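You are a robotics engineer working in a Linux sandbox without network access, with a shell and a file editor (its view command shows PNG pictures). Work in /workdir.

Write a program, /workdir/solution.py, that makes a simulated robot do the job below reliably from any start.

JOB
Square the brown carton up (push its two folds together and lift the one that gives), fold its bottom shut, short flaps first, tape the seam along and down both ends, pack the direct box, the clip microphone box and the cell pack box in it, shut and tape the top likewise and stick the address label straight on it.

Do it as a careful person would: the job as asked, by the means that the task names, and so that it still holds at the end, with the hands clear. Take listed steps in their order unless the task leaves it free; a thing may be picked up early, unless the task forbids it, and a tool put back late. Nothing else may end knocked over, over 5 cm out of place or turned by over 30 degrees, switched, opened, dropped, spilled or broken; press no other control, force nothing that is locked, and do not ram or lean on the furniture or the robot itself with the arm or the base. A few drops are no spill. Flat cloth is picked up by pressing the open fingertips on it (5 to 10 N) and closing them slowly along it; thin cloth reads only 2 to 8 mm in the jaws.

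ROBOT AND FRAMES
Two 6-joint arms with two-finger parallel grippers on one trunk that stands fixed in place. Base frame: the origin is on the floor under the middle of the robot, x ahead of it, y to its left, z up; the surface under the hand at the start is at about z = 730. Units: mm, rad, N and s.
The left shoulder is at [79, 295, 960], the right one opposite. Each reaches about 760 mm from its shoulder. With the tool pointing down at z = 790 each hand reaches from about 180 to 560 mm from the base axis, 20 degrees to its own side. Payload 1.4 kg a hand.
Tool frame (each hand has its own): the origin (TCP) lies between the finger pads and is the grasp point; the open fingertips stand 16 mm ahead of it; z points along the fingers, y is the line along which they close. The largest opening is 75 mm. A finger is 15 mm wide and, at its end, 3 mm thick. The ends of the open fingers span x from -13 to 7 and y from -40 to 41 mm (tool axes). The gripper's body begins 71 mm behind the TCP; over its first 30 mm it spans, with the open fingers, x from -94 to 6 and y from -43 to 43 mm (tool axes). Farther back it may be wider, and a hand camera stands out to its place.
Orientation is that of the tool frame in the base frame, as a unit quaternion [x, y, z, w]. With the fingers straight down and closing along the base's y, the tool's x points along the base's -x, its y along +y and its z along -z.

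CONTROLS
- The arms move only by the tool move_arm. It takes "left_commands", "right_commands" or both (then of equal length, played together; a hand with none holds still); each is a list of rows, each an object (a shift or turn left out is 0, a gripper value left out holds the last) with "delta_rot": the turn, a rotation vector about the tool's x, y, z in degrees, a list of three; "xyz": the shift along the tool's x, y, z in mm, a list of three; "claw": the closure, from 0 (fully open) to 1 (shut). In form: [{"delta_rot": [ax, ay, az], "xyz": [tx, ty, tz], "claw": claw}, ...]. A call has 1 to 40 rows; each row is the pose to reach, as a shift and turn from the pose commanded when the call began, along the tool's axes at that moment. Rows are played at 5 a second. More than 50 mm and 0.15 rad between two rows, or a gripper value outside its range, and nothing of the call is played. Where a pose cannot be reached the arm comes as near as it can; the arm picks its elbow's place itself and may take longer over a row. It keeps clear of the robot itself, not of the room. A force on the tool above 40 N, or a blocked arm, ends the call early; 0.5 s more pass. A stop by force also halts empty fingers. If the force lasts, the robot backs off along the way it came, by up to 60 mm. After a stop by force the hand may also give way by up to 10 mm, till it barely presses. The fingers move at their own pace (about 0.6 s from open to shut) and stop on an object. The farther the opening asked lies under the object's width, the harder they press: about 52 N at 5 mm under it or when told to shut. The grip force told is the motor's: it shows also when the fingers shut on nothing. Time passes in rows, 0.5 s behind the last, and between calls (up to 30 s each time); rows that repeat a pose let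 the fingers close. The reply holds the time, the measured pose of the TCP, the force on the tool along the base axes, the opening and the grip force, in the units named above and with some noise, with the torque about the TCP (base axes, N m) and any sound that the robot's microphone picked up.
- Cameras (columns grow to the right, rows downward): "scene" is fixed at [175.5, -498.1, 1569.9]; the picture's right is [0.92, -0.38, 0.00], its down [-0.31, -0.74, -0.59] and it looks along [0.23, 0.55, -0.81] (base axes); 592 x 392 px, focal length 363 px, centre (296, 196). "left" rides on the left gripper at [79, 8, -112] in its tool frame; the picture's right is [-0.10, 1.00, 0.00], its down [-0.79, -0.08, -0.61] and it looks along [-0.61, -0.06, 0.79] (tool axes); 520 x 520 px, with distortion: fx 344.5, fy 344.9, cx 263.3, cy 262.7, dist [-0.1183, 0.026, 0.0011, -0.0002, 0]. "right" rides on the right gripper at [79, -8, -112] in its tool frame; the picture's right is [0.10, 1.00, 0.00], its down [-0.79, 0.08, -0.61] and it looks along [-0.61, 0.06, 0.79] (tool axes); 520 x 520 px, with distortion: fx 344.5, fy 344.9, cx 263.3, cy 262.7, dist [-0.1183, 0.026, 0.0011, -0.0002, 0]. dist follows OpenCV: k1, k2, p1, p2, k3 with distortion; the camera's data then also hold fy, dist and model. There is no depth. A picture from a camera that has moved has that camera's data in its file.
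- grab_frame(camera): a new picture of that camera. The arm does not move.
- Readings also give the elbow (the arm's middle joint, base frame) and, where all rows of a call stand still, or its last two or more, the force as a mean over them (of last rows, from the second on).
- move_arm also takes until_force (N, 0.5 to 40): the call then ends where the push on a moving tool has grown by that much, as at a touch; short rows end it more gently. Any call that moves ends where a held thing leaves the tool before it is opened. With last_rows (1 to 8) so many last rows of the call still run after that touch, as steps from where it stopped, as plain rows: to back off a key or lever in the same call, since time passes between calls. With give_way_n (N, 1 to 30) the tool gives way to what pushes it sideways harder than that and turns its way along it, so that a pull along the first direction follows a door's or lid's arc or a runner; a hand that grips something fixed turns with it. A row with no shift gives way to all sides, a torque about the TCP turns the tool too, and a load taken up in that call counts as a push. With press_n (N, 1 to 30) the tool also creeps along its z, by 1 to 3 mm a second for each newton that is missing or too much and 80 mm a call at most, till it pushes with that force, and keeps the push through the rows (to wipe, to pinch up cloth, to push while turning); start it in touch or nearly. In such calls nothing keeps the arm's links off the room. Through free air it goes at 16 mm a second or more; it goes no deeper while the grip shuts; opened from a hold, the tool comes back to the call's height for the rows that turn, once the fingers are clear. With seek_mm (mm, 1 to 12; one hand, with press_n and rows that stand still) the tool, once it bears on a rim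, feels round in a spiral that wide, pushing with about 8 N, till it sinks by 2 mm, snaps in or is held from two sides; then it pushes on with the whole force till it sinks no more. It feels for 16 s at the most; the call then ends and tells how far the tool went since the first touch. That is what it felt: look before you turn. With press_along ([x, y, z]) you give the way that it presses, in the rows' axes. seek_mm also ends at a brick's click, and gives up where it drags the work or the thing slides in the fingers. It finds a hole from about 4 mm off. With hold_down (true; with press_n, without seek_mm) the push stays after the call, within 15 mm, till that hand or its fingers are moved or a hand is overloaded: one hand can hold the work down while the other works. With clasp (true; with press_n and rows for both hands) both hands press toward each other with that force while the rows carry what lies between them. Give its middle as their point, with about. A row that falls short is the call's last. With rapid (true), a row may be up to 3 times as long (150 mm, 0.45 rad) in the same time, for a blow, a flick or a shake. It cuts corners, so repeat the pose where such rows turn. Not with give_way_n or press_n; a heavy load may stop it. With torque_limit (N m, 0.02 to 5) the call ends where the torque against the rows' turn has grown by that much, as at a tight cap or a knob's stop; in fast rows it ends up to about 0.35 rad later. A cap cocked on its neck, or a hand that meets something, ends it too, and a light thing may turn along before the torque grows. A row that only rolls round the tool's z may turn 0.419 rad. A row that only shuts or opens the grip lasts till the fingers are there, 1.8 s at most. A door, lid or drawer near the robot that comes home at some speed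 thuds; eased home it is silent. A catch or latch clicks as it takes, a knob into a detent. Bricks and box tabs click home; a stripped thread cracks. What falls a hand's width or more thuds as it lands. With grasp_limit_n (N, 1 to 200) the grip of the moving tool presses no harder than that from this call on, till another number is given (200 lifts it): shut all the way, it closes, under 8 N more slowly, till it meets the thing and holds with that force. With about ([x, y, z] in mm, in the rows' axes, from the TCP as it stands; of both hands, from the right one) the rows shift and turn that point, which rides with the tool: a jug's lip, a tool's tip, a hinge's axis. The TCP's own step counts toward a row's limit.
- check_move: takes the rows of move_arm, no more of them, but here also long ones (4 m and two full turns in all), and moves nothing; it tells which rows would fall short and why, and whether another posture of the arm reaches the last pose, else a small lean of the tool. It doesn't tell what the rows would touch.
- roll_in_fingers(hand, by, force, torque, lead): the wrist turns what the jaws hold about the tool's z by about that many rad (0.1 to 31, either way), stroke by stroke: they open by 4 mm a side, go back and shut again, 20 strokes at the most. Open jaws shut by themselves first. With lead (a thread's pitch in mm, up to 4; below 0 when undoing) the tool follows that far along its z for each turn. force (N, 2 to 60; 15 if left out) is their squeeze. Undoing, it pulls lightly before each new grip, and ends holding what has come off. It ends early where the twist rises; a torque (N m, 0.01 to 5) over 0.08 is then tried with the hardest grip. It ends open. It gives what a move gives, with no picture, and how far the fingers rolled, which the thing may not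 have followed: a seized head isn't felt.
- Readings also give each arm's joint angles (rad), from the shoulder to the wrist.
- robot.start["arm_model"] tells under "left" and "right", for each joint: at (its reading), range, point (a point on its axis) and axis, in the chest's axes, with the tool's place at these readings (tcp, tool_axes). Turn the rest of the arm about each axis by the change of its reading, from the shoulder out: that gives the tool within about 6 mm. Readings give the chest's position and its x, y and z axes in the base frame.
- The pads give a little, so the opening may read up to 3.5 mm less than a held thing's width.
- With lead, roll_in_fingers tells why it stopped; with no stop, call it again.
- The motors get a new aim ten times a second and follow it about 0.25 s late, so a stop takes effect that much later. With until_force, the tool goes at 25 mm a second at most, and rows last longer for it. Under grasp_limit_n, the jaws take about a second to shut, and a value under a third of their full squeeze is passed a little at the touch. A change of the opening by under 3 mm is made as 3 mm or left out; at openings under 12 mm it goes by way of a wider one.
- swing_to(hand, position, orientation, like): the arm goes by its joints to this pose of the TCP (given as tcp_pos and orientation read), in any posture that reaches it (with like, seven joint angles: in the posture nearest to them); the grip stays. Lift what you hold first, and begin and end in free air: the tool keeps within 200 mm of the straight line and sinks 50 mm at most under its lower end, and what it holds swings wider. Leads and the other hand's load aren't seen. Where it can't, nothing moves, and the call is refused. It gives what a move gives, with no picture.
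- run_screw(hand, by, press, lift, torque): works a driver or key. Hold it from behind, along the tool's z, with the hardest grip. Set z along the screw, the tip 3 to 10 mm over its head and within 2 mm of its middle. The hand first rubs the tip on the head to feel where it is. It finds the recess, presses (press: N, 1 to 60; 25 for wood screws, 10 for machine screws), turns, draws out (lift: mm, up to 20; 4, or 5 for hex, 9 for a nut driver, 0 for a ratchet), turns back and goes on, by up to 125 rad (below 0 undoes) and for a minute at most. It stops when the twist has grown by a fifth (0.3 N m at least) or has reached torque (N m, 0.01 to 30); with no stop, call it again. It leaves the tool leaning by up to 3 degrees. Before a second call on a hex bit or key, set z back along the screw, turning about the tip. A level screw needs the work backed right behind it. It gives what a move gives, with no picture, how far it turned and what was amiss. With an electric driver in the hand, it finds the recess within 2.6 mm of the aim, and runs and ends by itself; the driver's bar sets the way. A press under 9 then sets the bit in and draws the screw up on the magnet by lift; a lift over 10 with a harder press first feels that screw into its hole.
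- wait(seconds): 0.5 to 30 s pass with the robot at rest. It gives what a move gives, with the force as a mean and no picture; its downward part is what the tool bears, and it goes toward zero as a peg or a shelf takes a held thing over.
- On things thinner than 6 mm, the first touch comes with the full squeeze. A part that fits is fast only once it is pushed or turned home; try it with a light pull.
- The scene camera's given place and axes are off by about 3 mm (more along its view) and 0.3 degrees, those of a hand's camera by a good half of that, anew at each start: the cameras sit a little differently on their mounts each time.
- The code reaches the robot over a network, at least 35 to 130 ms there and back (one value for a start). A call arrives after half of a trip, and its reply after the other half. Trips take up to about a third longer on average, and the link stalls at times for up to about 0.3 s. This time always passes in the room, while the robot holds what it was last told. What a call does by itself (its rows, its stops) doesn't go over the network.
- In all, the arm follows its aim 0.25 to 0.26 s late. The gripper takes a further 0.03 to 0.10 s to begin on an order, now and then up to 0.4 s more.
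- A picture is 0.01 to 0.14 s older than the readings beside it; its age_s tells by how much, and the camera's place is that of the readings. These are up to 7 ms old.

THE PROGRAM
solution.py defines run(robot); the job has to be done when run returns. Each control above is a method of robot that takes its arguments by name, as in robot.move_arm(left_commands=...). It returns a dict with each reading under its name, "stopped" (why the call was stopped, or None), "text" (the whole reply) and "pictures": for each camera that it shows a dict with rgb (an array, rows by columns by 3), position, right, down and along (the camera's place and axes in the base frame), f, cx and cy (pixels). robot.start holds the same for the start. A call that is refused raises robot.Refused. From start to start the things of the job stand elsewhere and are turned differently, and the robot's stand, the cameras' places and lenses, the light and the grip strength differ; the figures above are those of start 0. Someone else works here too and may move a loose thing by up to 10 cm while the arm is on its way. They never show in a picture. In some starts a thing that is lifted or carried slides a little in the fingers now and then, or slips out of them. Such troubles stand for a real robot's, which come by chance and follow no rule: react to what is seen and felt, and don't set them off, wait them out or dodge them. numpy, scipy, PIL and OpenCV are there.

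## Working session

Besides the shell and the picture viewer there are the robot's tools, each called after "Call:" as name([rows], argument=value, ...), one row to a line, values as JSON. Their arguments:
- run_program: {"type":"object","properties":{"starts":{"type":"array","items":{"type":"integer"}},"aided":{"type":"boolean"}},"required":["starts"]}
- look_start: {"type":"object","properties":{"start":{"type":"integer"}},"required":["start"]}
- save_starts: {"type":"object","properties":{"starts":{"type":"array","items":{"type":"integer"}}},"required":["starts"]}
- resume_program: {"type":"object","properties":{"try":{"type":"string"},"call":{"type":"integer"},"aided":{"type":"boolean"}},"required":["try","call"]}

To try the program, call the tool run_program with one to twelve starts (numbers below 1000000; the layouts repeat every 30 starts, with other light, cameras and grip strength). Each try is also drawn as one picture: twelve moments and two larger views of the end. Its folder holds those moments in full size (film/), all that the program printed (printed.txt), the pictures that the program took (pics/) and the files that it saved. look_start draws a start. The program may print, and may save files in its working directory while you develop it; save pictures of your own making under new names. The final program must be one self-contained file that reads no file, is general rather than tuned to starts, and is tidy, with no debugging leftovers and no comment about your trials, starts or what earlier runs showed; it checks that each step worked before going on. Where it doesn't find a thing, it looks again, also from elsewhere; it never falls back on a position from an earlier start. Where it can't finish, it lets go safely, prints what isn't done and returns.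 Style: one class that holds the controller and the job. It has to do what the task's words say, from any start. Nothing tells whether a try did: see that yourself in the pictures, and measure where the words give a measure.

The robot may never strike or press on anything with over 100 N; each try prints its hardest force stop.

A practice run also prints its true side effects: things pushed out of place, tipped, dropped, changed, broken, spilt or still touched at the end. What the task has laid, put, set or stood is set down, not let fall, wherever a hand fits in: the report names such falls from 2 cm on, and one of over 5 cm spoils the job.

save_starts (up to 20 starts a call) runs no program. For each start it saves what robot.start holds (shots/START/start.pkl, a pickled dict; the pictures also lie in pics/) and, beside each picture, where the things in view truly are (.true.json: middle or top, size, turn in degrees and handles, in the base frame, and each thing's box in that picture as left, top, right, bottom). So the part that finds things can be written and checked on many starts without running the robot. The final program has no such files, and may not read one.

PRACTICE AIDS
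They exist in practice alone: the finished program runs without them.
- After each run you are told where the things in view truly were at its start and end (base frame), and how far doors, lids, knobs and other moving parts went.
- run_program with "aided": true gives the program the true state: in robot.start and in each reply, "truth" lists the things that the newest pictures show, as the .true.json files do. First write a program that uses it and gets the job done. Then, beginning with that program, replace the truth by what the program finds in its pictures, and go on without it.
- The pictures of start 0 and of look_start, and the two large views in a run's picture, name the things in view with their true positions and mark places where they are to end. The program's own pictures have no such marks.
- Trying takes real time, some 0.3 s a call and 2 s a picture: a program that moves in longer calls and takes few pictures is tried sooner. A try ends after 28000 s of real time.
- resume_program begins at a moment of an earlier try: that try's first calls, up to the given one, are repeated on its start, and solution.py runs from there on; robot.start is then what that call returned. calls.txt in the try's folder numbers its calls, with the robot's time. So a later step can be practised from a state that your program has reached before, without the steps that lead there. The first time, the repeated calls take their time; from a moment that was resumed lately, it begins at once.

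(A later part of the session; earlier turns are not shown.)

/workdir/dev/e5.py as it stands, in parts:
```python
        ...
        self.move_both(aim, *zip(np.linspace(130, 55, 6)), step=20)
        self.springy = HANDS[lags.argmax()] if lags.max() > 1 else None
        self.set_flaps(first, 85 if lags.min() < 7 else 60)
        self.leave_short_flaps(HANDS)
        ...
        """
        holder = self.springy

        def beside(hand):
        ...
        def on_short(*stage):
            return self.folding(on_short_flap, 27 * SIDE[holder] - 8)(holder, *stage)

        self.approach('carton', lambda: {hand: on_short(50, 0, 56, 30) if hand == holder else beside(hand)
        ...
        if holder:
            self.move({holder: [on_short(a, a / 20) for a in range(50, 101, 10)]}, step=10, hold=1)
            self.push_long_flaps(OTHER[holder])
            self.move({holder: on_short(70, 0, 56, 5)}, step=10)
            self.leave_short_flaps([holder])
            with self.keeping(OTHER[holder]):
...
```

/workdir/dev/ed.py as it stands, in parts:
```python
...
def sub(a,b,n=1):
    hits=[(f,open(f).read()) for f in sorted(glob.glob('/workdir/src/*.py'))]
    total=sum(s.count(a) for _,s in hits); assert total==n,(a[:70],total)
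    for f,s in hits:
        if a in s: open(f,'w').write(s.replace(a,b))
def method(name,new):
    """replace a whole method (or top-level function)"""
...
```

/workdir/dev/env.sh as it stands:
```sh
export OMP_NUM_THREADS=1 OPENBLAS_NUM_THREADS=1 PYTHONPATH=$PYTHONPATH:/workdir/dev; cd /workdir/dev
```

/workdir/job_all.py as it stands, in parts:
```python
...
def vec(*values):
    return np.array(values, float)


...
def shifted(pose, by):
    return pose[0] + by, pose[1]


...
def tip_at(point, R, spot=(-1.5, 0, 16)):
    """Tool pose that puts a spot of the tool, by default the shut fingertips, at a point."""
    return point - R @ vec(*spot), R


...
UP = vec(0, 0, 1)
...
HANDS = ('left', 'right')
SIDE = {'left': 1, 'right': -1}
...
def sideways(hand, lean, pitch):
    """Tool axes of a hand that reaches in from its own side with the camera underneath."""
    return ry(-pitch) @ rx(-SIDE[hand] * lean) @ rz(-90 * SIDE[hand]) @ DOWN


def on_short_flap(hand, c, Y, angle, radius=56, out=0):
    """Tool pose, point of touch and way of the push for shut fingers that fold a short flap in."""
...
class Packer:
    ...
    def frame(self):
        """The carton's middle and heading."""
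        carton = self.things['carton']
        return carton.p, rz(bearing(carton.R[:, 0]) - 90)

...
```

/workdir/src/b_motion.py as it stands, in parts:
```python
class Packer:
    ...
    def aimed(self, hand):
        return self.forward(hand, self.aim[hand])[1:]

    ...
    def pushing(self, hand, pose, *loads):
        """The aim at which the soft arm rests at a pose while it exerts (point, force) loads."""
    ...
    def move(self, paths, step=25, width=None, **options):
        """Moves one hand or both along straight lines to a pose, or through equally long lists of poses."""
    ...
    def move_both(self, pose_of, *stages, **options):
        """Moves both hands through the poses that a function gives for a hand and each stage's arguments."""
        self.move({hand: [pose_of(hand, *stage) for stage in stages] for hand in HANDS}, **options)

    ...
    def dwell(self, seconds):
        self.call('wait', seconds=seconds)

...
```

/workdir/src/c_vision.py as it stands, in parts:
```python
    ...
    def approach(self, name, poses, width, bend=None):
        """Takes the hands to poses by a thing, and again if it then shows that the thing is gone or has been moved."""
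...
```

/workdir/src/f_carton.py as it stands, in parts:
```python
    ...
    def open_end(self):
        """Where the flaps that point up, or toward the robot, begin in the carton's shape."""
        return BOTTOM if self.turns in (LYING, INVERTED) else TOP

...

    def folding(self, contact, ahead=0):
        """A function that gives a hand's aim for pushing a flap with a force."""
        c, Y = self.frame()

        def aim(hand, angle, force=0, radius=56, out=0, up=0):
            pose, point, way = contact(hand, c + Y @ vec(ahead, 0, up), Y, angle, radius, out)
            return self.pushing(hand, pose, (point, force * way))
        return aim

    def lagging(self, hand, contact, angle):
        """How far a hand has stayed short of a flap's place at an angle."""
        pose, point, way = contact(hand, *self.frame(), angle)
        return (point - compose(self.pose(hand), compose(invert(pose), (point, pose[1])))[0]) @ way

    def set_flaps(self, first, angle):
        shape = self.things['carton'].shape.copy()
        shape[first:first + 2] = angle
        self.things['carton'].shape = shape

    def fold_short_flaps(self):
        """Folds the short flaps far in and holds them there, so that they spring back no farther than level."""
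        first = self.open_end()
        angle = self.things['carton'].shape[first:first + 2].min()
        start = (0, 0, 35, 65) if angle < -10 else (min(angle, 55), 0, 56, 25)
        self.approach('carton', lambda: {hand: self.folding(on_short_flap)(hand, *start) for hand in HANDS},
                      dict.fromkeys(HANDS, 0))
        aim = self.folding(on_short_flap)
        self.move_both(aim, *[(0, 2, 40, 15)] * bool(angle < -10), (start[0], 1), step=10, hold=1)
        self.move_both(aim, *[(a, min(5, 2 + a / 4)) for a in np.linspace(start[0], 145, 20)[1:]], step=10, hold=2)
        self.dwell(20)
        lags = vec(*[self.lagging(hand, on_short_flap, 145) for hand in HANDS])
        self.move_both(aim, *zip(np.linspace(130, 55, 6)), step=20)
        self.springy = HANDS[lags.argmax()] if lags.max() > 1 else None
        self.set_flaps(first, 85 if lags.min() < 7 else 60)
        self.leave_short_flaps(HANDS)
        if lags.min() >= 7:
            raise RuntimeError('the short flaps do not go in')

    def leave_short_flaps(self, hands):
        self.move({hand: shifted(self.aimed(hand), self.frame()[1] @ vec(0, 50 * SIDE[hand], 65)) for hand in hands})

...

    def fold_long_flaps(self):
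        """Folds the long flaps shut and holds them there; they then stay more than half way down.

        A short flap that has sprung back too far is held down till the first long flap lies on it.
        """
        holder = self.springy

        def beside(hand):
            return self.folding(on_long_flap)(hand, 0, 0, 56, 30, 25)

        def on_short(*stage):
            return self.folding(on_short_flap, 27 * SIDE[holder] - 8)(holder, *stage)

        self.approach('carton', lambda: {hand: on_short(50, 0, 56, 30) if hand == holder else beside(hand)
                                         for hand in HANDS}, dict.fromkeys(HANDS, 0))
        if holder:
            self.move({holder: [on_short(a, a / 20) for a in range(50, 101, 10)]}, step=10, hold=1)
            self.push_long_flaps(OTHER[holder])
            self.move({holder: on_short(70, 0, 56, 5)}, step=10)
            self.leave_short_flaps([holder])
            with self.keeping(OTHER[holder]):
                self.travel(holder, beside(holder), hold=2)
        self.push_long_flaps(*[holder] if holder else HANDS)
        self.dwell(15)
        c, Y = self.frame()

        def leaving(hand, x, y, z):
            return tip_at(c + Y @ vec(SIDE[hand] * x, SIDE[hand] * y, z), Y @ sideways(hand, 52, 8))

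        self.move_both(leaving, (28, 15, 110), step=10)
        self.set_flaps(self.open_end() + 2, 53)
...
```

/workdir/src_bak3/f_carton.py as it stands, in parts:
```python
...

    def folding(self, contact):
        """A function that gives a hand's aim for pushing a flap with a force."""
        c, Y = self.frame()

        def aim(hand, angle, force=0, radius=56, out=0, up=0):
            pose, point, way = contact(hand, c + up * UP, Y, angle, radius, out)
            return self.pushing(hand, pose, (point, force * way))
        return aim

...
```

```bash
cd /workdir; cat src/a_poses.py; cat dev/t2.py dev/t5.py; cat dev/b.py
```

```text
# ------------------------------------------------------------------------------------------- tool poses
# c is the carton's middle and Y its heading: x away from the robot, y along the seams to the left.

FOLD_SPOT = {'left': (0, -3, 16), 'right': (0, -30, 16)}
FOLD_LEAN = {'left': -33, 'right': 30}
FOLD_WIDTH = {'left': 0, 'right': 60}
# The height of each fingertip's edge when it sits in a fold, and when the finger rests on the table.
FOLD_HEIGHT = {'left': 2.3, 'right': 9.5}
FOLD_HEEL = {'left': 2.8, 'right': 1.0}
# How far ahead of its middle and how high the carton is clasped as it lies or stands, and the hands' pitch.
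CLASP = {LYING: (0, 848, 10), INVERTED: (-44, 851, 62), LYING_AGAIN: (0, 848, 10), UPRIGHT: (-44, 800, 52)}
CLASP_LEAN = 44
LIFT = 32
LABEL_ASIDE = -36
STANDING = {INVERTED: TABLE + 121, UPRIGHT: TABLE + 53}
# Tool poses on the gun's handle: the one that works with it, and those that may carry it.
GUN_WORK = vec(-42, -18.5, -2), rz(180) @ DOWN
GUN_CARRY = [(GUN_WORK[0], ry(-pitch) @ GUN_WORK[1]) for pitch in (0, 12, -12)]
GUN_CARRY += [(vec(-72, -18.5, -2), ry(-pitch) @ DOWN) for pitch in (0, 10, 20, 30, 40, 50)]
GUN_CARRY += [(vec(-52, -18.5, -2), ry(-pitch) @ GUN_WORK[1]) for pitch in (-24, 24)]
# Where each box goes in the carton, how far from its middle it is gripped, and how the hand leans there.
PACKING = {'direct box': ((-7, -3), 22, 0), 'clip microphone box': ((18, -37), 36, -8),
           'cell pack box': ((16, 60), -12, -9)}


def level(point, height):
    return vec(point[0], point[1], height)


def at_fold(hand, c, Y, out, height):
    """A leaning fingertip beside a fold of the flat carton."""
    point = level(c, TABLE + height) + Y @ vec(0, SIDE[hand] * (174 + out), 0)
    return tip_at(point, Y @ rx(FOLD_LEAN[hand]) @ DOWN, FOLD_SPOT[hand])


def in_notch(foot, Y, shear, up=0):
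    """The right pad's corner in the notch on top of the wall that stands on foot, and that corner's place."""
    point = foot + Y @ vec(0, -140 * cos(shear) - 2, 140 * sin(shear) + up)
    return tip_at(point, Y @ rx(np.interp(shear, (100, 130), (30, 12))) @ DOWN, FOLD_SPOT['right']), point


def hinged_at(c, Y, foot, tipped):
    """The middle of the tube when it is tipped about its far lower edge, which is foot ahead of its middle."""
    return c + Y @ (np.eye(3) - ry(tipped)) @ vec(foot, 0, -74)


def at_fork(c, Y, tipped, pitch, depth, low=0):
    """The right fingers around the upper near flap of the tube, whose edge is depth inside and low under them."""
    R = Y @ ry(90 - pitch) @ rz(25) @ ry(90) @ rz(-90)
    return c + Y @ ry(tipped) @ vec(-121, 0, 72) + R @ vec(0, -low, depth - 16), R


def astride(hand, point, Y, pitch, lean, out):
    """An open hand whose lower pad faces an end wall, level with a point of the carton's middle plane."""
    s = SIDE[hand]
    return tip_at(point + Y @ vec(0, s * (104 + out), 0), Y @ ry(-pitch) @ rx(-s * lean) @ DOWN, (-1.5, s * 37.5, 16))


def sideways(hand, lean, pitch):
    """Tool axes of a hand that reaches in from its own side with the camera underneath."""
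    return ry(-pitch) @ rx(-SIDE[hand] * lean) @ rz(-90 * SIDE[hand]) @ DOWN


def on_short_flap(hand, c, Y, angle, radius=56, out=0):
    """Tool pose, point of touch and way of the push for shut fingers that fold a short flap in."""
    s = SIDE[hand]
    normal = Y @ vec(0, s * cos(angle), sin(angle))
    point = c + Y @ vec(8, s * (102 - radius * sin(angle)), 47 + radius * cos(angle)) + (2 + out) * normal
    R = Y @ sideways(hand, np.interp(angle, (0, 90, 135, 160), (52, 45, 36, 25)), 6)
    return tip_at(point, R, (np.interp(angle, (35, 60), (-9, 6)), 0, 16)), point, -normal


def inside_short_flap(hand, c, Y, angle, radius=55, out=0):
    """The same for the outer pad of a hand that bends a short flap outward."""
    s = SIDE[hand]
    normal = Y @ vec(0, s * cos(angle), -sin(angle))
    point = c + Y @ vec(0, s * (102 + radius * sin(angle)), 47 + radius * cos(angle)) - (2 + out) * normal
    R = Y @ ry(-10) @ rx(-s * np.interp(angle, (0, 70), (8, 45))) @ DOWN
    return tip_at(point, R, (-1.5, -s * 25, 16)), point, normal


def on_long_flap(hand, c, Y, angle, radius=56, out=0):
    """The same for a long flap: the left hand has the far one, the right hand the near one."""
    s = SIDE[hand]
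    normal = Y @ vec(s * cos(angle), 0, sin(angle))
    point = (c + Y @ vec(s * (72 - radius * sin(angle)), 8 + 4 * s, 51 + radius * cos(angle))
             + (2 + out + 5 * cos(angle)) * normal)
    R = Y @ sideways(hand, np.interp(angle, (0, 40), (58, 52)), 8)
    return tip_at(point, R, (6 * sin(angle), 0, 16)), point, -normal


def on_both_flaps(c, Y, angle, up=0):
    """Tool pose, point of touch and opening for the left hand with a finger on each long flap."""
    point = c + Y @ vec(0, 80, 51 + 52 * cos(angle) + 2 * sin(angle) + up)
    return tip_at(point, Y @ sideways('left', 45, 0), (6, 0, 16)), point, 2 * (72 - 52 * sin(angle))


def over_the_gun(c, Y, up, x=8, heading=-80, roll=-48):
    """The left fingertips on the shut flaps, reaching over the gun at the carton's left end."""
    return tip_at(c + Y @ vec(x, 0, 54 + up), Y @ rz(heading) @ ry(-34) @ rz(roll) @ DOWN)


def gun_at(c, Y, place, raised):
    """Pose of the gun with its roller at a place, counted from the middle of the carton's top."""
    R = Y @ rz(-90) @ rx(90) @ rz(-raised)
    return c + Y @ (place + 54 * UP) - R @ ROLLER, R


def box_grip(thing, yaw, pitch, offset, depth):
    """Tool pose in a box's frame, and the box's width between the pads."""
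    half = thing.parts[0].half
    point = rz(yaw) @ vec(-offset, 0, half[2] - depth)
    return tip_at(point, rz(yaw) @ ry(-pitch) @ DOWN), 2 * half[1 if yaw % 180 == 0 else 0]


def opening_for(name, girth):
    return min(WIDEST, girth + (44 if name == 'gun' else 20))


def label_axes(pitch, skew, flip):
    """Axes of a tool that pinches a level label which stretches along -y from it."""
    return rx(-pitch) @ DOWN @ ry(skew) @ rz(180 * flip)


def on_top(point, heading, roll, lean=38):
    """Shut fingertips on a point, leaning so far that the give of the wrist keeps their push light."""
    return tip_at(point, rz(heading) @ ry(-lean) @ rz(roll) @ DOWN, (6, 0, 16))
def run(robot):
    d = main(robot)
    try: d.work()
    except SystemExit: pass
    d.log('end', f'cpu{time.process_time():.0f}', {k: fmt(np.r_[v[0][:2], bearing(v[1][:, 0])]) for k, v in d.stations.items()})
    t = d.truth.get('address label'); print(t and {k: t.get(k) for k in ('centre', 'yaw', 'tilt', 'foot_top_z')})
TROUBLES = 12
def run(robot):
    d = main(robot)
    try: d.work()
    except SystemExit: pass
    d.log('end', f'cpu{time.process_time():.0f}', {k: fmt(np.r_[v[0][:2], bearing(v[1][:, 0])]) for k, v in d.stations.items()})
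    t = d.truth.get('address label'); print(t and {k: t.get(k) for k in ('centre', 'yaw', 'tilt', 'foot_top_z')})
#!/usr/bin/env python3
# b.py final | b.py tN [run stage] : builds solution.py
import sys,glob,base64,zlib,pickle
s=''.join(open(f).read() for f in sorted(glob.glob('/workdir/src/*.py')))
if sys.argv[1]!='final':
    s+=open('/workdir/dev/dbg.py').read()
    st='None'
    if len(sys.argv)>2:
        R=glob.glob('/workdir/runs/'+(sys.argv[2] if '_' in sys.argv[2] else f'{int(sys.argv[2]):03d}_*'))[0]; b=open(f'{R}/ck_{sys.argv[3]}.pkl','rb').read(); t=pickle.loads(b)['t']
        n=[int(l.split()[0]) for l in open(R+'/calls.txt') if l.split()[0].isdigit() and abs(float(l.split()[1])-t)<.06 and 'grab' not in l]
        print(R.split('/')[-1],'call',n); st=repr(base64.b64encode(zlib.compress(b)))
    s+=f'\nSTATE={st}\n'+open(f'/workdir/dev/{sys.argv[1]}.py').read()
open('/workdir/solution.py','w').write(s)
```

```bash
. /workdir/dev/env.sh; cat > /tmp/e1.py <<'EOF'
from ed import *
sub("""        self.springy = HANDS[lags.argmax()] if lags.max() > 1 else None
""","""        self.springy = (HANDS[lags.argmax()], 142 - 1.4 * lags.max()) if lags.max() > 5 else (None, 0)
""")
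sub("""        holder = self.springy
""","""        holder, blocked_at = self.springy
""")
sub("""            self.move({holder: [on_short(a, a / 20) for a in range(50, 101, 10)]}, step=10, hold=1)
""","""            self.move({holder: [on_short(a, 3) for a in np.linspace(50, blocked_at, 8)]}, step=10)
            pose, point, _ = on_short_flap(holder, self.frame()[0] + aside * self.frame()[1][:, 0], self.frame()[1], blocked_at)
            self.move({holder: self.pushing(holder, pose, (point, -12 * UP))}, step=5, hold=1)
""")
sub("""            return self.folding(on_short_flap, 27 * SIDE[holder] - 8)(holder, *stage)
""","""            return self.folding(on_short_flap, aside)(holder, *stage)
""")
sub("""        holder, blocked_at = self.springy
""","""        holder, blocked_at = self.springy
        aside = 27 * SIDE.get(holder, 0) - 8
""")
sub("""            self.move({holder: on_short(70, 0, 56, 5)}, step=10)
""","""            self.move({holder: [on_short(a, 0, 56, 5) for a in (100, 70)]}, step=10)
""")
EOF
python3 /tmp/e1.py; grep -n "springy" ../src/*.py; cat ed.py; grep -n "TROUBLES" dbg.py
```

```text
../src/b_motion.py:30:        self.springy = None
../src/f_carton.py:271:        self.springy = (HANDS[lags.argmax()], 142 - 1.4 * lags.max()) if lags.max() > 5 else (None, 0)
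../src/f_carton.py:301:        holder, blocked_at = self.springy
import glob
def sub(a,b,n=1):
    hits=[(f,open(f).read()) for f in sorted(glob.glob('/workdir/src/*.py'))]
    total=sum(s.count(a) for _,s in hits); assert total==n,(a[:70],total)
    for f,s in hits:
        if a in s: open(f,'w').write(s.replace(a,b))
def method(name,new):
    """replace a whole method (or top-level function)"""
    import re
    for f in sorted(glob.glob('/workdir/src/*.py')):
        s=open(f).read(); m=re.search(r'^( *)def '+name+r'\(.*\n(?:(?:\1 +.*|)\n)*',s,re.M)
        if m:
            old=m.group(0); tail=old[len(old.rstrip('\n')):]
            open(f,'w').write(s[:m.start()]+(new.strip('\n')+tail if new else '')+s[m.end():]); return
    raise KeyError(name)
90:                if self.troubles > TROUBLES: raise SystemExit
95:VERBOSE = False; ROLL = False; LAST = 99; TROUBLES = 0
```

```bash
. /workdir/dev/env.sh; sed -i 's/self.springy = None$/self.springy = None, 0/' ../src/b_motion.py; python3 b.py t2 093_start70 6; python3 -c "import ast;ast.parse(open('/workdir/solution.py').read())"
```

```text
093_start70 call [441]
```

Call:
resume_program(try="093_start70", call=441, aided=true)

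```text
start 70: the program ran to its end; ended at 903 s after 61 calls; force stops 0; side effects: post back top is still touched; post cells was dropped, not set down; cell pack box was let fall 17 cm into its place; picture: runs/095_start70/film.png
truly, at the start (base frame, mm): brown carton middle [427.0, -242.0, 732.0], turned -19.0 degrees; direct box middle [379.0, -25.0, 748.0], turned 11.0 degrees; clip microphone box middle [342.0, 203.0, 746.0], turned -67.0 degrees; cell pack box middle [592.0, -77.0, 745.0], turned -14.0 degrees; address label middle [647.0, 62.0, 805.0], turned -100.0 degrees; brown carton left wall middle [399.0, -232.0, 738.0], turned to 2.0 degrees (shut 90.0, open 0.0); brown carton left bottom flap middle [372.0, -310.0, 738.0], turned to 0.0 degrees (shut 90.0, open 0.0); brown carton left top flap middle [426.0, -154.0, 738.0], turned to 0.0 degrees (shut 90.0, open 0.0); brown carton front bottom flap middle [399.0, -324.0, 732.0], turned to 0.0 degrees (shut 90.0, open 0.0); brown carton front top flap middle [455.0, -160.0, 732.0], turned to 0.0 degrees (shut 90.0, open 0.0); brown carton back wall middle [560.0, -287.0, 741.0], turned to 178.0 degrees (shut 90.0, open 0.0); brown carton back bottom flap middle [532.0, -369.0, 741.0], turned to 0.0 degrees (shut 90.0, open 0.0); brown carton back top flap middle [588.0, -206.0, 741.0], turned to 0.0 degrees (shut 90.0, open 0.0)
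truly, at the end (base frame, mm): brown carton middle [543.0, -114.0, 782.0], turned -82.0 degrees; direct box middle [436.0, -137.0, 755.0], turned -84.0 degrees; brown carton inside top [472.0, -125.0, 738.0], turned -82.0 degrees; clip microphone box middle [499.0, -164.0, 753.0], turned -80.0 degrees; address label middle [647.0, 62.0, 805.0], turned -100.0 degrees; brown carton back top flap middle [410.0, -141.0, 868.0], turned to 12.7 degrees (shut 90.0, open 0.0); brown carton back wall middle [402.0, -142.0, 782.0], turned to 92.8 degrees (shut 90.0, open 0.0); brown carton front top flap middle [544.0, -114.0, 869.0], turned to -1.2 degrees (shut 90.0, open 0.0); brown carton right top flap middle [481.0, -194.0, 830.0], turned to 88.8 degrees (shut 90.0, open 0.0); brown carton left top flap middle [464.0, -61.0, 839.0], turned to 74.0 degrees (shut 90.0, open 0.0); brown carton right wall middle [488.0, -229.0, 782.0], turned to 87.2 degrees (shut 90.0, open 0.0); brown carton right bottom flap middle [481.0, -194.0, 735.0], turned to 89.7 degrees (shut 90.0, open 0.0); brown carton left wall middle [458.0, -27.0, 782.0], turned to 87.2 degrees (shut 90.0, open 0.0); brown carton front bottom flap middle [508.0, -120.0, 732.0], turned to 90.0 degrees (shut 90.0, open 0.0); label feeder middle [684.0, 56.0, 767.0], turned -100.0 degrees; carton leaflet middle [792.0, -275.0, 863.0], turned -93.0 degrees
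truly, parts that move: brown carton left wall turns from 90 (shut) to 0 (open) degrees: 2 at the start, 2 to 87.2 on the way, 87.2 at the end; brown carton left bottom flap turns from 90 (shut) to 0 (open) degrees: 0 at the start, 0 to 89.7 on the way, 89.7 at the end; brown carton left top flap turns from 90 (shut) to 0 (open) degrees: 0 at the start, -35.4 to 123.1 on the way, 74 at the end; brown carton front bottom flap turns from 90 (shut) to 0 (open) degrees: 0 at the start, 0 to 90 on the way, 90 at the end; brown carton front top flap turns from 90 (shut) to 0 (open) degrees: 0 at the start, -1.2 to 0 on the way, -1.2 at the end; brown carton back wall turns from 90 (shut) to 0 (open) degrees: 178 at the start, 92.8 to 178 on the way, 92.8 at the end; brown carton back bottom flap turns from 90 (shut) to 0 (open) degrees: 0 at the start, 0 to 90 on the way, 90 at the end; brown carton back top flap turns from 90 (shut) to 0 (open) degrees: 0 at the start, 0 to 19.8 on the way, 12.7 at the end
```

```bash
cd /workdir; tail -14 runs/095_start70/log.txt | cut -c1-200; tail -28 runs/095_start70/calls.txt | cut -c1-200; ls runs/095_start70/film | tail -20
```

```text
[833] slide (413 -137 730)
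[840]  see carton s149,l150,r151 ok m0.80 d0.9 (416 50 783) y0 s87 e(2 3 1)(0 0 1) a87 b?/?/90/90 t74/91/-1/0
[852]  see carton s152,l153,r154 ok m0.85 d0.8 (413 -134 783) y-7 s86 e(-1 4 1)(0 0 -1) a87 b?/90/90/90 t74/91/-1/0
[852] slide (413 -137 730)
[855]  see carton s155,l156,r157 ok m0.79 d1.0 (414 -135 783) y-6 s87 e(0 4 1)(0 0 0) a87 b?/90/90/90 t74/91/-1/0
[865]  see carton s158,l159,r160 ok m0.86 d0.8 (417 -135 783) y-6 s87 e(0 3 1)(0 0 -1) a87 b?/90/90/90 t74/91/-1/0
[865] fold_long_flaps
[872]  see carton s161,l162,r163 ok m0.78 d0.8 (417 -138 783) y-5 s87 e(0 0 1)(0 0 0) a87 b?/90/90/90 t74/91/-1/0
[883]  lag r -4.1
[886]  lag r 2.4
[900]  lag l 14.7
[903] TROUBLE a long flap catches on a short one ['shut', 'f', 'fold_long_flaps', 'push_long_flaps']
[903] end cpu5 {'tape': '(413 -137 -3)', 'pack': '(410 45 0)', 'square': '(449 -133 0)'}
{'centre': [647.0, 62.0, 805.0], 'yaw': -100.0, 'tilt': 0, 'foot_top_z': [804.0, 806.0]}
475 858.2 s move_arm
476 860.2 s move_arm
477 861.1 s move_arm
478 862.9 s move_arm
479 864.7 s move_arm
480 864.7 s grab_frame
481 864.8 s grab_frame
482 864.9 s grab_frame
483 868.3 s move_arm
484 871.6 s move_arm
485 871.6 s grab_frame
486 871.7 s grab_frame
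487 871.8 s grab_frame
488 876.1 s move_arm
489 877.9 s move_arm
490 878.9 s move_arm
491 880.2 s move_arm
492 883.2 s move_arm
493 885.8 s move_arm
494 888.1 s move_arm
495 889.5 s move_arm
496 891.8 s move_arm
497 892.8 s move_arm
498 894.0 s move_arm
499 897.0 s move_arm
500 899.5 s move_arm
501 902.9 s move_arm
502 903.0 s grab_frame
00_787s.png
01_801s.png
02_833s.png
03_833s.png
04_840s.png
05_852s.png
06_855s.png
07_865s.png
08_872s.png
09_872s.png
10_903s.png
11_903s.png
```

View /workdir/runs/095_start70/film.png

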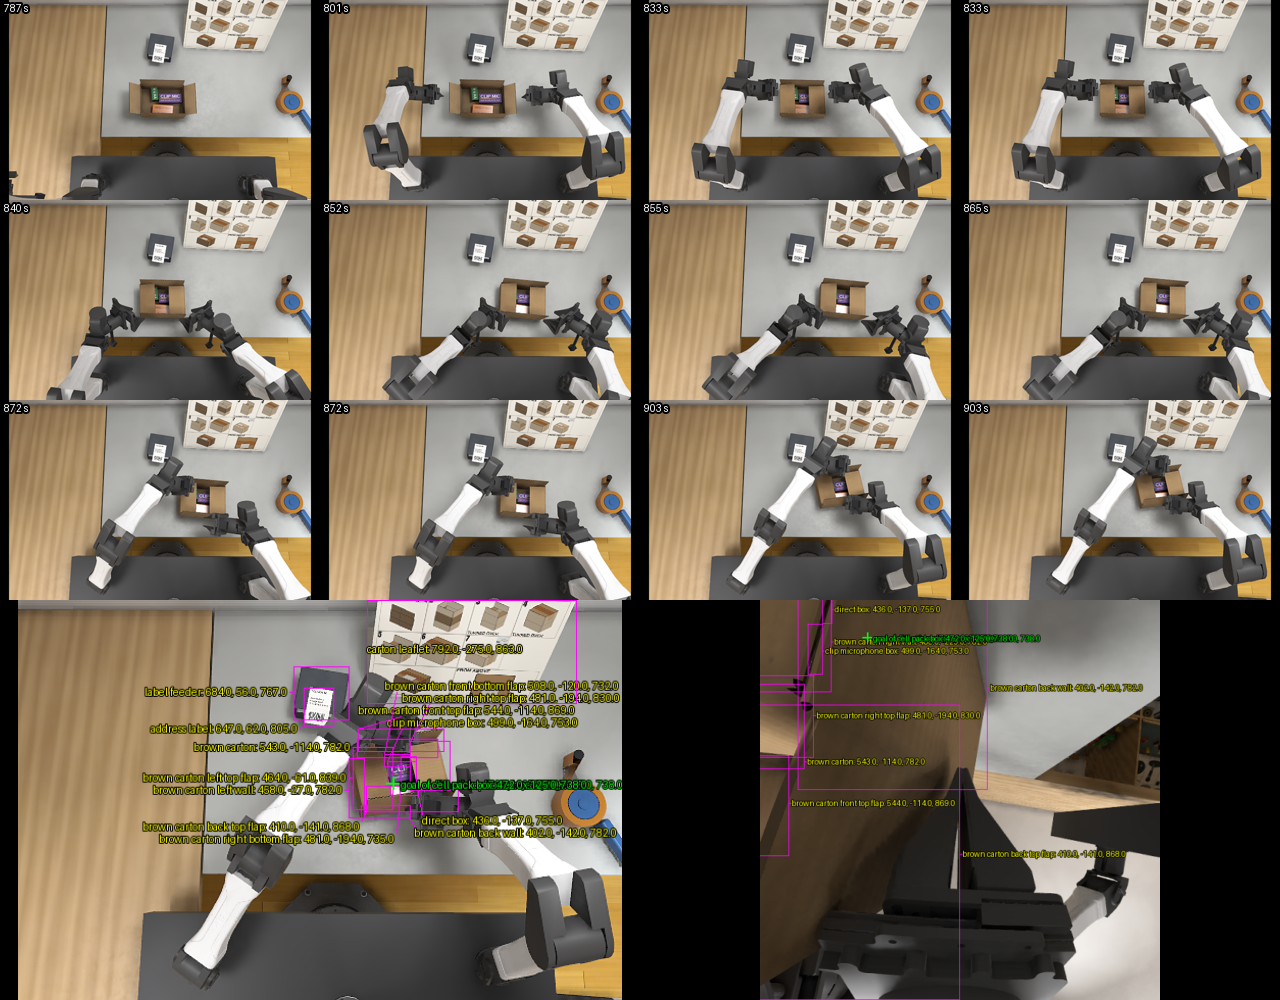

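```bash
. /workdir/dev/env.sh; cat > /tmp/e1.py <<'EOF'
from ed import *
sub("""        lags = vec(*[self.lagging(hand, on_short_flap, 145) for hand in HANDS])
        self.move_both(aim, *zip(np.linspace(130, 55, 6)), step=20)
        self.springy = (HANDS[lags.argmax()], 142 - 1.4 * lags.max()) if lags.max() > 5 else (None, 0)
        self.set_flaps(first, 85 if lags.min() < 7 else 60)
        self.leave_short_flaps(HANDS)
        if lags.min() >= 7:
            raise RuntimeError('the short flaps do not go in')
""","""        folded = min(self.lagging(hand, on_short_flap, 145) for hand in HANDS) < 7
        self.move_both(aim, *zip(np.linspace(130, 55, 6)), step=20)
        self.set_flaps(first, 85 if folded else 60)
        self.move({hand: shifted(self.aimed(hand), self.frame()[1] @ vec(0, 50 * SIDE[hand], 65)) for hand in HANDS})
        if not folded:
            raise RuntimeError('the short flaps do not go in')
""")
method('leave_short_flaps','')
method('push_long_flaps','')
method('fold_long_flaps','''
    def fold_long_flaps(self):
        """Folds the long flaps shut and holds them there; they then stay more than half way down."""
        self.approach('carton', lambda: {hand: self.folding(on_long_flap)(hand, 0, 0, 56, 30, 25) for hand in HANDS},
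                      dict.fromkeys(HANDS, 0))
        aim, (c, Y) = self.folding(on_long_flap), self.frame()

        def leaving(hand, x, y, z):
            return tip_at(c + Y @ vec(SIDE[hand] * x, SIDE[hand] * y, z), Y @ sideways(hand, 52, 8))

        self.move_both(aim, (0, 0, 56, 18))
        self.move_both(aim, (0, 0, 56, 2), step=8, hold=1)
        for angles in (range(6, 43, 6), range(46, 96, 7)):
            self.move_both(aim, *[(a, min(6, 1 + a / 4)) for a in angles], step=10, hold=2)
            if max(self.lagging(hand, on_long_flap, angles[-1]) for hand in HANDS) > 8:
                self.move_both(aim, *zip(np.linspace(angles[-1], 0, 5)), (0, 0, 56, 18), (0, 0, 56, 30, 25), step=15)
                self.set_flaps(self.open_end(), 70)
                raise RuntimeError('a long flap catches on a short one')
        self.dwell(15)
        self.move_both(leaving, (28, 15, 110), step=10)
        self.set_flaps(self.open_end() + 2, 53)
        self.move_both(leaving, (0, 110, 125))
''')
sub("        self.springy = None, 0\n","")
sub("def folding(self, contact, ahead=0):","def folding(self, contact):")
sub("contact(hand, c + Y @ vec(ahead, 0, up), Y, angle, radius, out)","contact(hand, c + up * UP, Y, angle, radius, out)")
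EOF
python3 /tmp/e1.py; diff ../src/f_carton.py ../src_bak3/f_carton.py; cat ../src/b_motion.py
```

```text
216c216
<         for allowance in (0, 0, 4, 8):
---
>         for _ in range(4):
220c220
<             if near or self.comfort(station, c, Y) > min(self.comfort(station, *place) - 4, 8) - allowance:
---
>             if near or self.comfort(station, c, Y) > min(self.comfort(station, *place) - 4, 8):
248,251c248,252
<     def lagging(self, hand, contact, angle):
<         """How far a hand has stayed short of a flap's place at an angle."""
<         pose, point, way = contact(hand, *self.frame(), angle)
<         return (point - compose(self.pose(hand), compose(invert(pose), (point, pose[1])))[0]) @ way
---
>     def lagging(self, contact, angle):
>         """How far the hand that is the farther behind has stayed short of a flap's place at an angle."""
>         touches = {hand: contact(hand, *self.frame(), angle) for hand in HANDS}
>         return max((point - compose(self.pose(hand), compose(invert(pose), (point, pose[1])))[0]) @ way
>                    for hand, (pose, point, way) in touches.items())
269c270
<         folded = min(self.lagging(hand, on_short_flap, 145) for hand in HANDS) < 7
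---
>         lag = self.lagging(on_short_flap, 145)
271c272
<         self.set_flaps(first, 85 if folded else 60)
---
>         self.set_flaps(first, 85 if lag < 16 else 50)
273,274c274,275
<         if not folded:
<             raise RuntimeError('the short flaps do not go in')
---
>         if lag > 16:
>             raise RuntimeError('a short flap does not go in')
277a279
>         first = self.open_end()
280,284c282
<         aim, (c, Y) = self.folding(on_long_flap), self.frame()
< 
<         def leaving(hand, x, y, z):
<             return tip_at(c + Y @ vec(SIDE[hand] * x, SIDE[hand] * y, z), Y @ sideways(hand, 52, 8))
< 
---
>         aim = self.folding(on_long_flap)
289c287
<             if max(self.lagging(hand, on_long_flap, angles[-1]) for hand in HANDS) > 8:
---
>             if self.lagging(on_long_flap, angles[-1]) > 14:
291c289
<                 self.set_flaps(self.open_end(), 70)
---
>                 self.set_flaps(first, 70)
293a292,296
>         c, Y = self.frame()
> 
>         def leaving(hand, x, y, z):
>             return tip_at(c + Y @ vec(SIDE[hand] * x, SIDE[hand] * y, z), Y @ sideways(hand, 52, 8))
> 
295c298
<         self.set_flaps(self.open_end() + 2, 53)
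---
>         self.set_flaps(first + 2, 53)


class Packer:
    """The controller and the job."""

    def __init__(self, robot):
        self.robot = robot
        self.reply = robot.start
        self.random = np.random.default_rng(0)
        self.error = {hand: np.zeros(len(ARM_SPREAD)) for hand in HANDS}
        self.error['scene'] = np.zeros(len(SCENE_SPREAD))
        self.aim = {hand: self.joints(hand) for hand in HANDS}
        self.width = {hand: WIDEST for hand in HANDS}
        self.mounts = {hand: self.mount(hand) for hand in HANDS}
        self.busy = ()
        self.adrift = set()
        self.things = {}
        self.unseen = [part((700, 0, TABLE), (540, 900, 105)), part((900, 0, TABLE), (300, 900, 290))]
        self.sounds = []
        self.table = None
        self.turns = LYING
        self.stations = {}
        self.homes = {}
        self.gun_worth = 20
        self.trim = np.zeros(3)
        self.mislaid = set()
        self.taped = []
        self.packed = []
        self.jumbled = False
        self.hold = None
        self.labelled = False

    # ------------------------------------------------------------------------------------ true kinematics

    def joints(self, hand):
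        return np.delete(np.array(self.reply[hand + '_joint angles'], float), 2)

    def foot(self, hand):
        """Pose that takes the nominal arm to where it really stands."""
        error, pivot = self.error[hand], SHOULDER[hand] - 40 * UP
        R = turn(error[6:9])
        return pivot - R @ pivot + error[9:12], R

    def forward(self, hand, q):
        """True joint points, TCP and tool axes at these joint readings."""
        points, _, p, R = chain(hand, q + self.error[hand][:6] + sag(hand, q))
        shift, tilt = self.foot(hand)
        return points @ tilt.T + shift, p @ tilt.T + shift, tilt @ R

    def inverse(self, hand, pose):
        """Joint readings at which the tool truly has this pose."""
        shift, tilt = self.foot(hand)
        q = solve_arm(hand, (pose[0] - shift) @ tilt, tilt.T @ pose[1]) - self.error[hand][:6]
        return q - sag(hand, q)

    def pose(self, hand):
        return self.forward(hand, self.joints(hand))[1:]

    def aimed(self, hand):
        return self.forward(hand, self.aim[hand])[1:]

    def spot(self, hand, spot=(-1.5, 0, 16)):
        p, R = self.pose(hand)
        return p + R @ vec(*spot)

    def pushing(self, hand, pose, *loads):
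        """The aim at which the soft arm rests at a pose while it exerts (point, force) loads."""
        q = self.inverse(hand, pose)
        if slack(q) < -12:
            return pose
        points, axes, p, _ = chain(hand, q)
        torque = sum((axes * np.cross(point + p - pose[0] - points, force)).sum(1) for point, force in loads)
        return self.forward(hand, q + torque / 1000 / STIFFNESS)[1:]

    # ------------------------------------------------------------------------------------------ clearance

    def load(self, hand):
        return next((thing for thing in self.things.values() if thing.holder == hand), None)

    def load_balls(self, thing, grip):
        """Balls that fill a thing which has this pose in the tool frame."""
        inside = copy.copy(thing)
        inside.p, inside.R = grip
        balls = []
        for piece in parts_of(inside, hidden=True):
            radius = max(piece.half.min(), 8)
            points = lattice(piece, max(1.2 * radius, 25), radius)
            balls.append(np.c_[points, np.full(len(points), radius)])
        return np.vstack(balls)

    def balls(self, hand, q, width=None, load=True, as_read=False):
        """Balls that cover an arm at a posture, or at each of a stack; load may be a (thing, grip) pair."""
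        points, *_, p, R = chain(hand, q) if as_read else self.forward(hand, q)
        local = hand_balls(hand, self.width[hand] if width is None else width)
        if load is True:
            load = self.load(hand) and (self.load(hand), self.load(hand).grip)
        if load:
            local = np.vstack([local, self.load_balls(*load)])
        links = [(0, 0, 50), (1, .25, 42), (1, .5, 42), (1, .75, 42), (2, 0, 46), (2, .2, 44), (2, .4, 44),
                 (2, .6, 42), (2, .8, 40), (3, 0, 40), (3, .5, 40)]
        arm = np.stack([points[..., k, :] * (1 - t) + points[..., k + 1, :] * t for k, t, _ in links], -2)
        centres = np.concatenate([arm, p[..., None, :] + local[:, :3] @ np.swapaxes(R, -1, -2)], -2)
        radii = np.r_[[radius for _, _, radius in links], local[:, 3]]
        return np.concatenate([centres, np.broadcast_to(radii[:, None], centres.shape[:-1] + (1,))], -1)

    def obstacles(self, skip=()):
        """The parts of all that stands around, but for the named things."""
        pieces = PLATFORM + self.unseen + ([] if 'table' in skip else [TABLE_TOP])
        for thing in self.things.values():
            if thing.name not in skip and not thing.holder:
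                pieces = pieces + parts_of(thing, hidden=True)
        return pieces

    def clearance(self, hand, q, skip=(), width=None, load=True):
        """Distance of an arm from the room, the things and its own foot."""
        balls = self.balls(hand, q, width, load)
        foot = beads(SHOULDER[hand] - 150 * UP, SHOULDER[hand], 62, 4)
        gap = np.minimum(gaps(balls, self.obstacles(skip)), ball_gaps(balls[..., 9:, :], foot))
        return np.minimum(gap, ball_gaps(balls[..., 11:, :], balls[..., 1:5, :]))

    def apart(self, hand, q, width=None):
        """Distance of an arm from the other one."""
        return ball_gaps(self.balls(hand, q, width), self.balls(OTHER[hand], self.aim[OTHER[hand]]))

    def leeway(self, hand, q, others):
        """How far an arm is from where the robot, which goes by its readings, stops it short of the other one."""
        other = self.balls(OTHER[hand], others, load=None, as_read=True).reshape(-1, 4)
        return ball_gaps(self.balls(hand, q, load=None, as_read=True), other) - 50

    def route(self, hand, goal, width=None, room=22):
        """Postures that lead to a goal through free air and keep a load over the table; None if there are none."""
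        ends, load = np.array([self.aim[hand], goal]), self.load(hand)
        weight = vec(400, 400, 350, 220, 200, 130)

        def margins(q):
            _, p, R = self.forward(hand, q)
            over_table = self.on_table((p + R @ load.grip[0])[:, None]) - 30 if load else np.full(len(q), room)
            return np.c_[self.clearance(hand, q, width=width), self.apart(hand, q, width) - room,
                         self.leeway(hand, q, self.aim[OTHER[hand]]), over_table]

        tight = np.minimum(margins(ends), room) - 2

        def free(q):
            away = np.linalg.norm((q[:, None] - ends) * weight, axis=-1)
            wrist = self.forward(hand, q)[0][:, 4] - SHOULDER[hand]
            ahead = (rz(SIDE[hand] * np.degrees(q[:, 0])) @ wrist[..., None])[:, 0, 0]
            need = np.minimum((tight + away[..., None] * (0.08, 0.08, 0.08, 0)).min(1), room)
            return (margins(q) >= need).all(1) & (ahead > 70)

        def passable(a, b):
            return free(np.linspace(a, b, 3 + int(np.linalg.norm((a - b) * weight) / 14))[1:-1]).all()

        if passable(*ends):
            return [goal]
        _, p, R = self.forward(hand, ends)
        nodes, known = ends, {(0, 1): False}
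        for spread in (0.2, 0.4, 0.7):
            lifts = [self.inverse(hand, (p + up * UP - back * R[..., 2], R))
                     for up, back in self.random.uniform(0, 400 * spread, (12, 2)) * (1, 0.6)]
            line = np.linspace(*ends, 60) + self.random.normal(0, spread, (60, 6)) - vec(0, spread / 2, 0, 0, 0, 0)
            fresh = np.vstack(lifts + [line])
            fresh = fresh[slack(fresh) > 3]
            nodes = np.vstack([nodes, fresh[free(fresh)]]) if len(fresh) else nodes
            cost = np.linalg.norm((nodes[:, None] - nodes) * weight, axis=-1) + 60
            for _ in range(120):
                for (i, j), good in known.items():
                    cost[i, j] = cost[j, i] = cost[i, j] if good else np.inf
                before = dijkstra(cost, indices=0, return_predecessors=True)[1]
                if before[1] < 0:
                    break
                way = [1]
                while way[0]:
                    way.insert(0, before[way[0]])
                for edge in map(tuple, np.sort(np.c_[way[:-1], way[1:]])):
                    if edge not in known:
                        known[edge] = passable(*nodes[list(edge)])
                    if not known[edge]:
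                        break
                else:
                    return list(nodes[way[1:]])
        return None

    # --------------------------------------------------------------------------------------------- moving

    def call(self, control, **arguments):
        self.reply = getattr(self.robot, control)(**arguments)
        self.sounds.append(str(self.reply.get('heard') or ''))
        for thing in self.things.values():
            if thing.holder:
                thing.p, thing.R = compose(self.pose(thing.holder), thing.grip)
        return self.reply

    def anchor(self, hand):
        """Makes the arm's aim known again, by aiming it at where it is."""
        self.aim[hand] = np.clip(self.joints(hand), LOWER, UPPER)
        self.adrift.discard(hand)
        _, _, p, R = chain(hand, self.aim[hand])
        try:
            self.call('swing_to', hand=hand, position=p.tolist(),
                      orientation=Rotation.from_matrix(R).as_quat().tolist(), like=self.reply[hand + '_joint angles'])
        except self.robot.Refused:
            self.aim[hand] = self.joints(hand)

    def play(self, postures, width=None, hold=0, **options):
        """Plays equally long lists of postures; a width is one opening or one for each posture."""
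        count = len(next(iter(postures.values())))
        width = {hand: np.broadcast_to(opening, count) for hand, opening in (width or {}).items()}
        rows, last = [], dict(self.aim)
        for k in list(range(count)) + [count - 1] * hold:
            pieces = 1
            while True:
                cut = {hand: np.linspace(last[hand], postures[hand][k], pieces + 1) for hand in postures}
                poses = [list(zip(*chain(hand, cut[hand])[2:])) for hand in cut]
                if all(steps_between(a, b, 45, 0.14) == 1 for line in poses for a, b in zip(line, line[1:])):
                    break
                pieces += 1
            rows += [(k, {hand: cut[hand][i + 1] for hand in cut}) for i in range(pieces)]
            last = rows[-1][1]
        for first in range(0, len(rows), 40):
            batch, commands = rows[first:first + 40], {}
            for hand in postures:
                origin = invert(chain(hand, self.aim[hand])[2:])
                commands[hand + '_commands'] = []
                for k, posture in batch:
                    p, R = compose(origin, chain(hand, posture[hand])[2:])
                    row = {'xyz': p.tolist(), 'delta_rot': np.degrees(turn_between(np.eye(3), R)).tolist()}
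                    if hand in width:
                        self.width[hand] = float(np.clip(width[hand][k], 0, WIDEST))
                        row['claw'] = 1 - self.width[hand] / WIDEST
                    commands[hand + '_commands'].append(row)
            stopped = self.call('move_arm', **commands, **options)['stopped']
            self.aim.update(batch[-1][1])
            self.adrift.update(hand for hand in HANDS for key in self.reply if f'{hand} hand out of reach' in key)
            if stopped:
                for hand in HANDS:
                    self.anchor(hand)
                raise RuntimeError(f'a move was stopped: {stopped}')

    def posture(self, hand, pose):
        """Joint readings for a pose; at the limits of the arm the tool leans a little about its fingertips."""
        q = self.inverse(hand, pose)
        if slack(q) < 0:
            R = np.array([lean for lean, _ in LEANS]) @ pose[1]
            q = self.inverse(hand, (pose[0] + 16 * (pose[1][:, 2] - R[..., 2]), R))
            worth = np.minimum(slack(q), 0) + 0.001 * slack(q) - 0.3 * vec(*[angle for _, angle in LEANS])
            q = q[worth.argmax()]
        if slack(q) < -6:
            raise RuntimeError(f'the {hand} hand cannot reach {pose[0].round()}')
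        return np.clip(q, LOWER, UPPER)

    def move(self, paths, step=25, width=None, **options):
        """Moves one hand or both along straight lines to a pose, or through equally long lists of poses."""
        paths = {hand: [self.aimed(hand)] + (path if isinstance(path, list) else [path])
                 for hand, path in paths.items()}
        postures, counts = {hand: [] for hand in paths}, []
        for leg in range(len(next(iter(paths.values()))) - 1):
            counts.append(max(steps_between(path[leg], path[leg + 1], step, 0.11) for path in paths.values()))
            for hand, path in paths.items():
                postures[hand] += [self.posture(hand, blend(path[leg], path[leg + 1], (k + 1) / counts[-1]))
                                   for k in range(counts[-1])]
        width = {hand: np.repeat(np.broadcast_to(opening, len(counts)), counts)
                 for hand, opening in (width or {}).items()}
        self.play(postures, width, **options)
        for hand in self.adrift.intersection(paths):
            if np.linalg.norm(self.pose(hand)[0] - self.aimed(hand)[0]) > 35:
                raise RuntimeError(f'the {hand} hand has not come to its aim')

    def move_both(self, pose_of, *stages, **options):
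        """Moves both hands through the poses that a function gives for a hand and each stage's arguments."""
        self.move({hand: [pose_of(hand, *stage) for stage in stages] for hand in HANDS}, **options)

    def grip(self, hand, width, **options):
        self.play({hand: [self.aim[hand]] * 3}, {hand: width}, **options)

    def travel(self, hand, goal, width=None, hold=1):
        """Takes an arm through free air to a pose or a posture, sending the other arm aside if need be."""
        goal = self.posture(hand, goal) if isinstance(goal, tuple) else goal
        other, widest = OTHER[hand], max(self.width[hand], width or 0)
        if hand in self.adrift:
            self.anchor(hand)
        for room in (22, 22, 22, 8):
            clear = self.clearance(hand, goal, width=widest) > -8 and self.apart(hand, goal, widest) > 0
            way = self.route(hand, goal, widest, room) if clear or room < 22 else None
            if way and self.follow(hand, way, width, hold):
                return
            if way:
                self.back_off(hand)
            if other not in self.busy and not self.at_rest(other):
                self.follow(other, self.route(other, self.resting(other)) or [self.aim[other]])
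        raise RuntimeError(f'the {hand} arm finds no free way')

    def gather(self, poses, width):
        """Takes one hand or both through free air to their poses."""
        for k, (hand, pose) in enumerate(poses.items()):
            with self.keeping(*list(poses)[:k]):
                self.travel(hand, pose, width.get(hand), hold=2)

    def follow(self, hand, way, width=None, hold=1):
        """Leads an arm through some postures; tells whether it has arrived."""
        postures = [q for q in way for _ in range(2)][:-1]
        self.play({hand: postures}, None if width is None else {hand: width}, hold)
        arrived = np.abs(self.joints(hand) - self.aim[hand]).max() < (0.2 if self.load(hand) else 0.07)
        if not arrived or hand in self.adrift:
            self.anchor(hand)
            if arrived:
                self.play({hand: way[-1:]}, hold=hold)
        return arrived

    def resting(self, hand):
        s = SIDE[hand]
        return self.inverse(hand, (vec(75, 560 * s, 1040), rz(87 * s) @ ry(-25) @ DOWN))

    def at_rest(self, hand):
        return np.abs(self.aim[hand] - self.resting(hand)).max() < 0.01

    def rest(self, *hands):
        for hand in hands:
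            if not self.at_rest(hand):
                self.travel(hand, self.resting(hand))

    @contextmanager
    def keeping(self, *hands):
        """Within this, these hands are not sent out of the other one's way."""
        before, self.busy = self.busy, self.busy + hands
        try:
            yield
        finally:
            self.busy = before

    def back_off(self, hand):
        """Takes a hand straight away from what it is close to, by the way that gains the most room."""
        (p, R), q, plans = self.pose(hand), self.joints(hand), []
        if self.clearance(hand, q) > 12 and self.apart(hand, q) > 75:
            return
        for back, up, aside, ahead, pitch in itertools.product((0, 1), (0, 1, 2), (0, 1), (0, 1), (0, 15)):
            way = -back * R[:, 2] + vec(ahead, aside * SIDE[hand], up)
            if way.any():
                poses = [(p + 70 * share * unit(way), ry(-pitch * share) @ R) for share in (0.2, 0.5, 1)]
                apart = self.apart(hand, np.array([self.inverse(hand, pose) for pose in poses]))
                room = np.minimum(self.ease(hand, poses, None, load=True), 15) + 0.5 * np.minimum(apart, 110)
                plans.append((room.sum() + back - ahead, poses[-1]))
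        self.play({hand: [self.posture(hand, blend((p, R), max(plans, key=lambda plan: plan[0])[1], share))
                          for share in np.linspace(0, 1, 7)[1:]]}, hold=1)

    def settle(self, hand, pose, within=1.5):
        """Leans the aim against sag and friction till the tool is at a pose; gives the shift that took."""
        for _ in range(3):
            miss = pose[0] + 16 * pose[1][:, 2] - self.spot(hand, (0, 0, 16))
            if np.linalg.norm(miss) < within:
                break
            self.move({hand: shifted(self.aimed(hand), np.clip(0.8 * miss, -8, 8))}, hold=1)
        return self.aimed(hand)[0] - pose[0]

    def feel(self, hand, direction, spot, limit):
        """Creeps along a direction till a spot of the tool stops following; gives that spot's place."""
        places = [self.spot(hand, spot)]
        for _ in range(int(limit / 2)):
            self.move({hand: shifted(self.aimed(hand), 2 * direction)}, hold=1)
            places.append(self.spot(hand, spot))
            if len(places) > 3 and (places[-1] - places[-3]) @ direction < 1.6:
                return places[-2]
        raise RuntimeError(f'the {hand} hand feels nothing where it should')

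    def dwell(self, seconds):
        self.call('wait', seconds=seconds)

    def heard(self, sound, since):
        return any(sound in heard for heard in self.sounds[since:])
```

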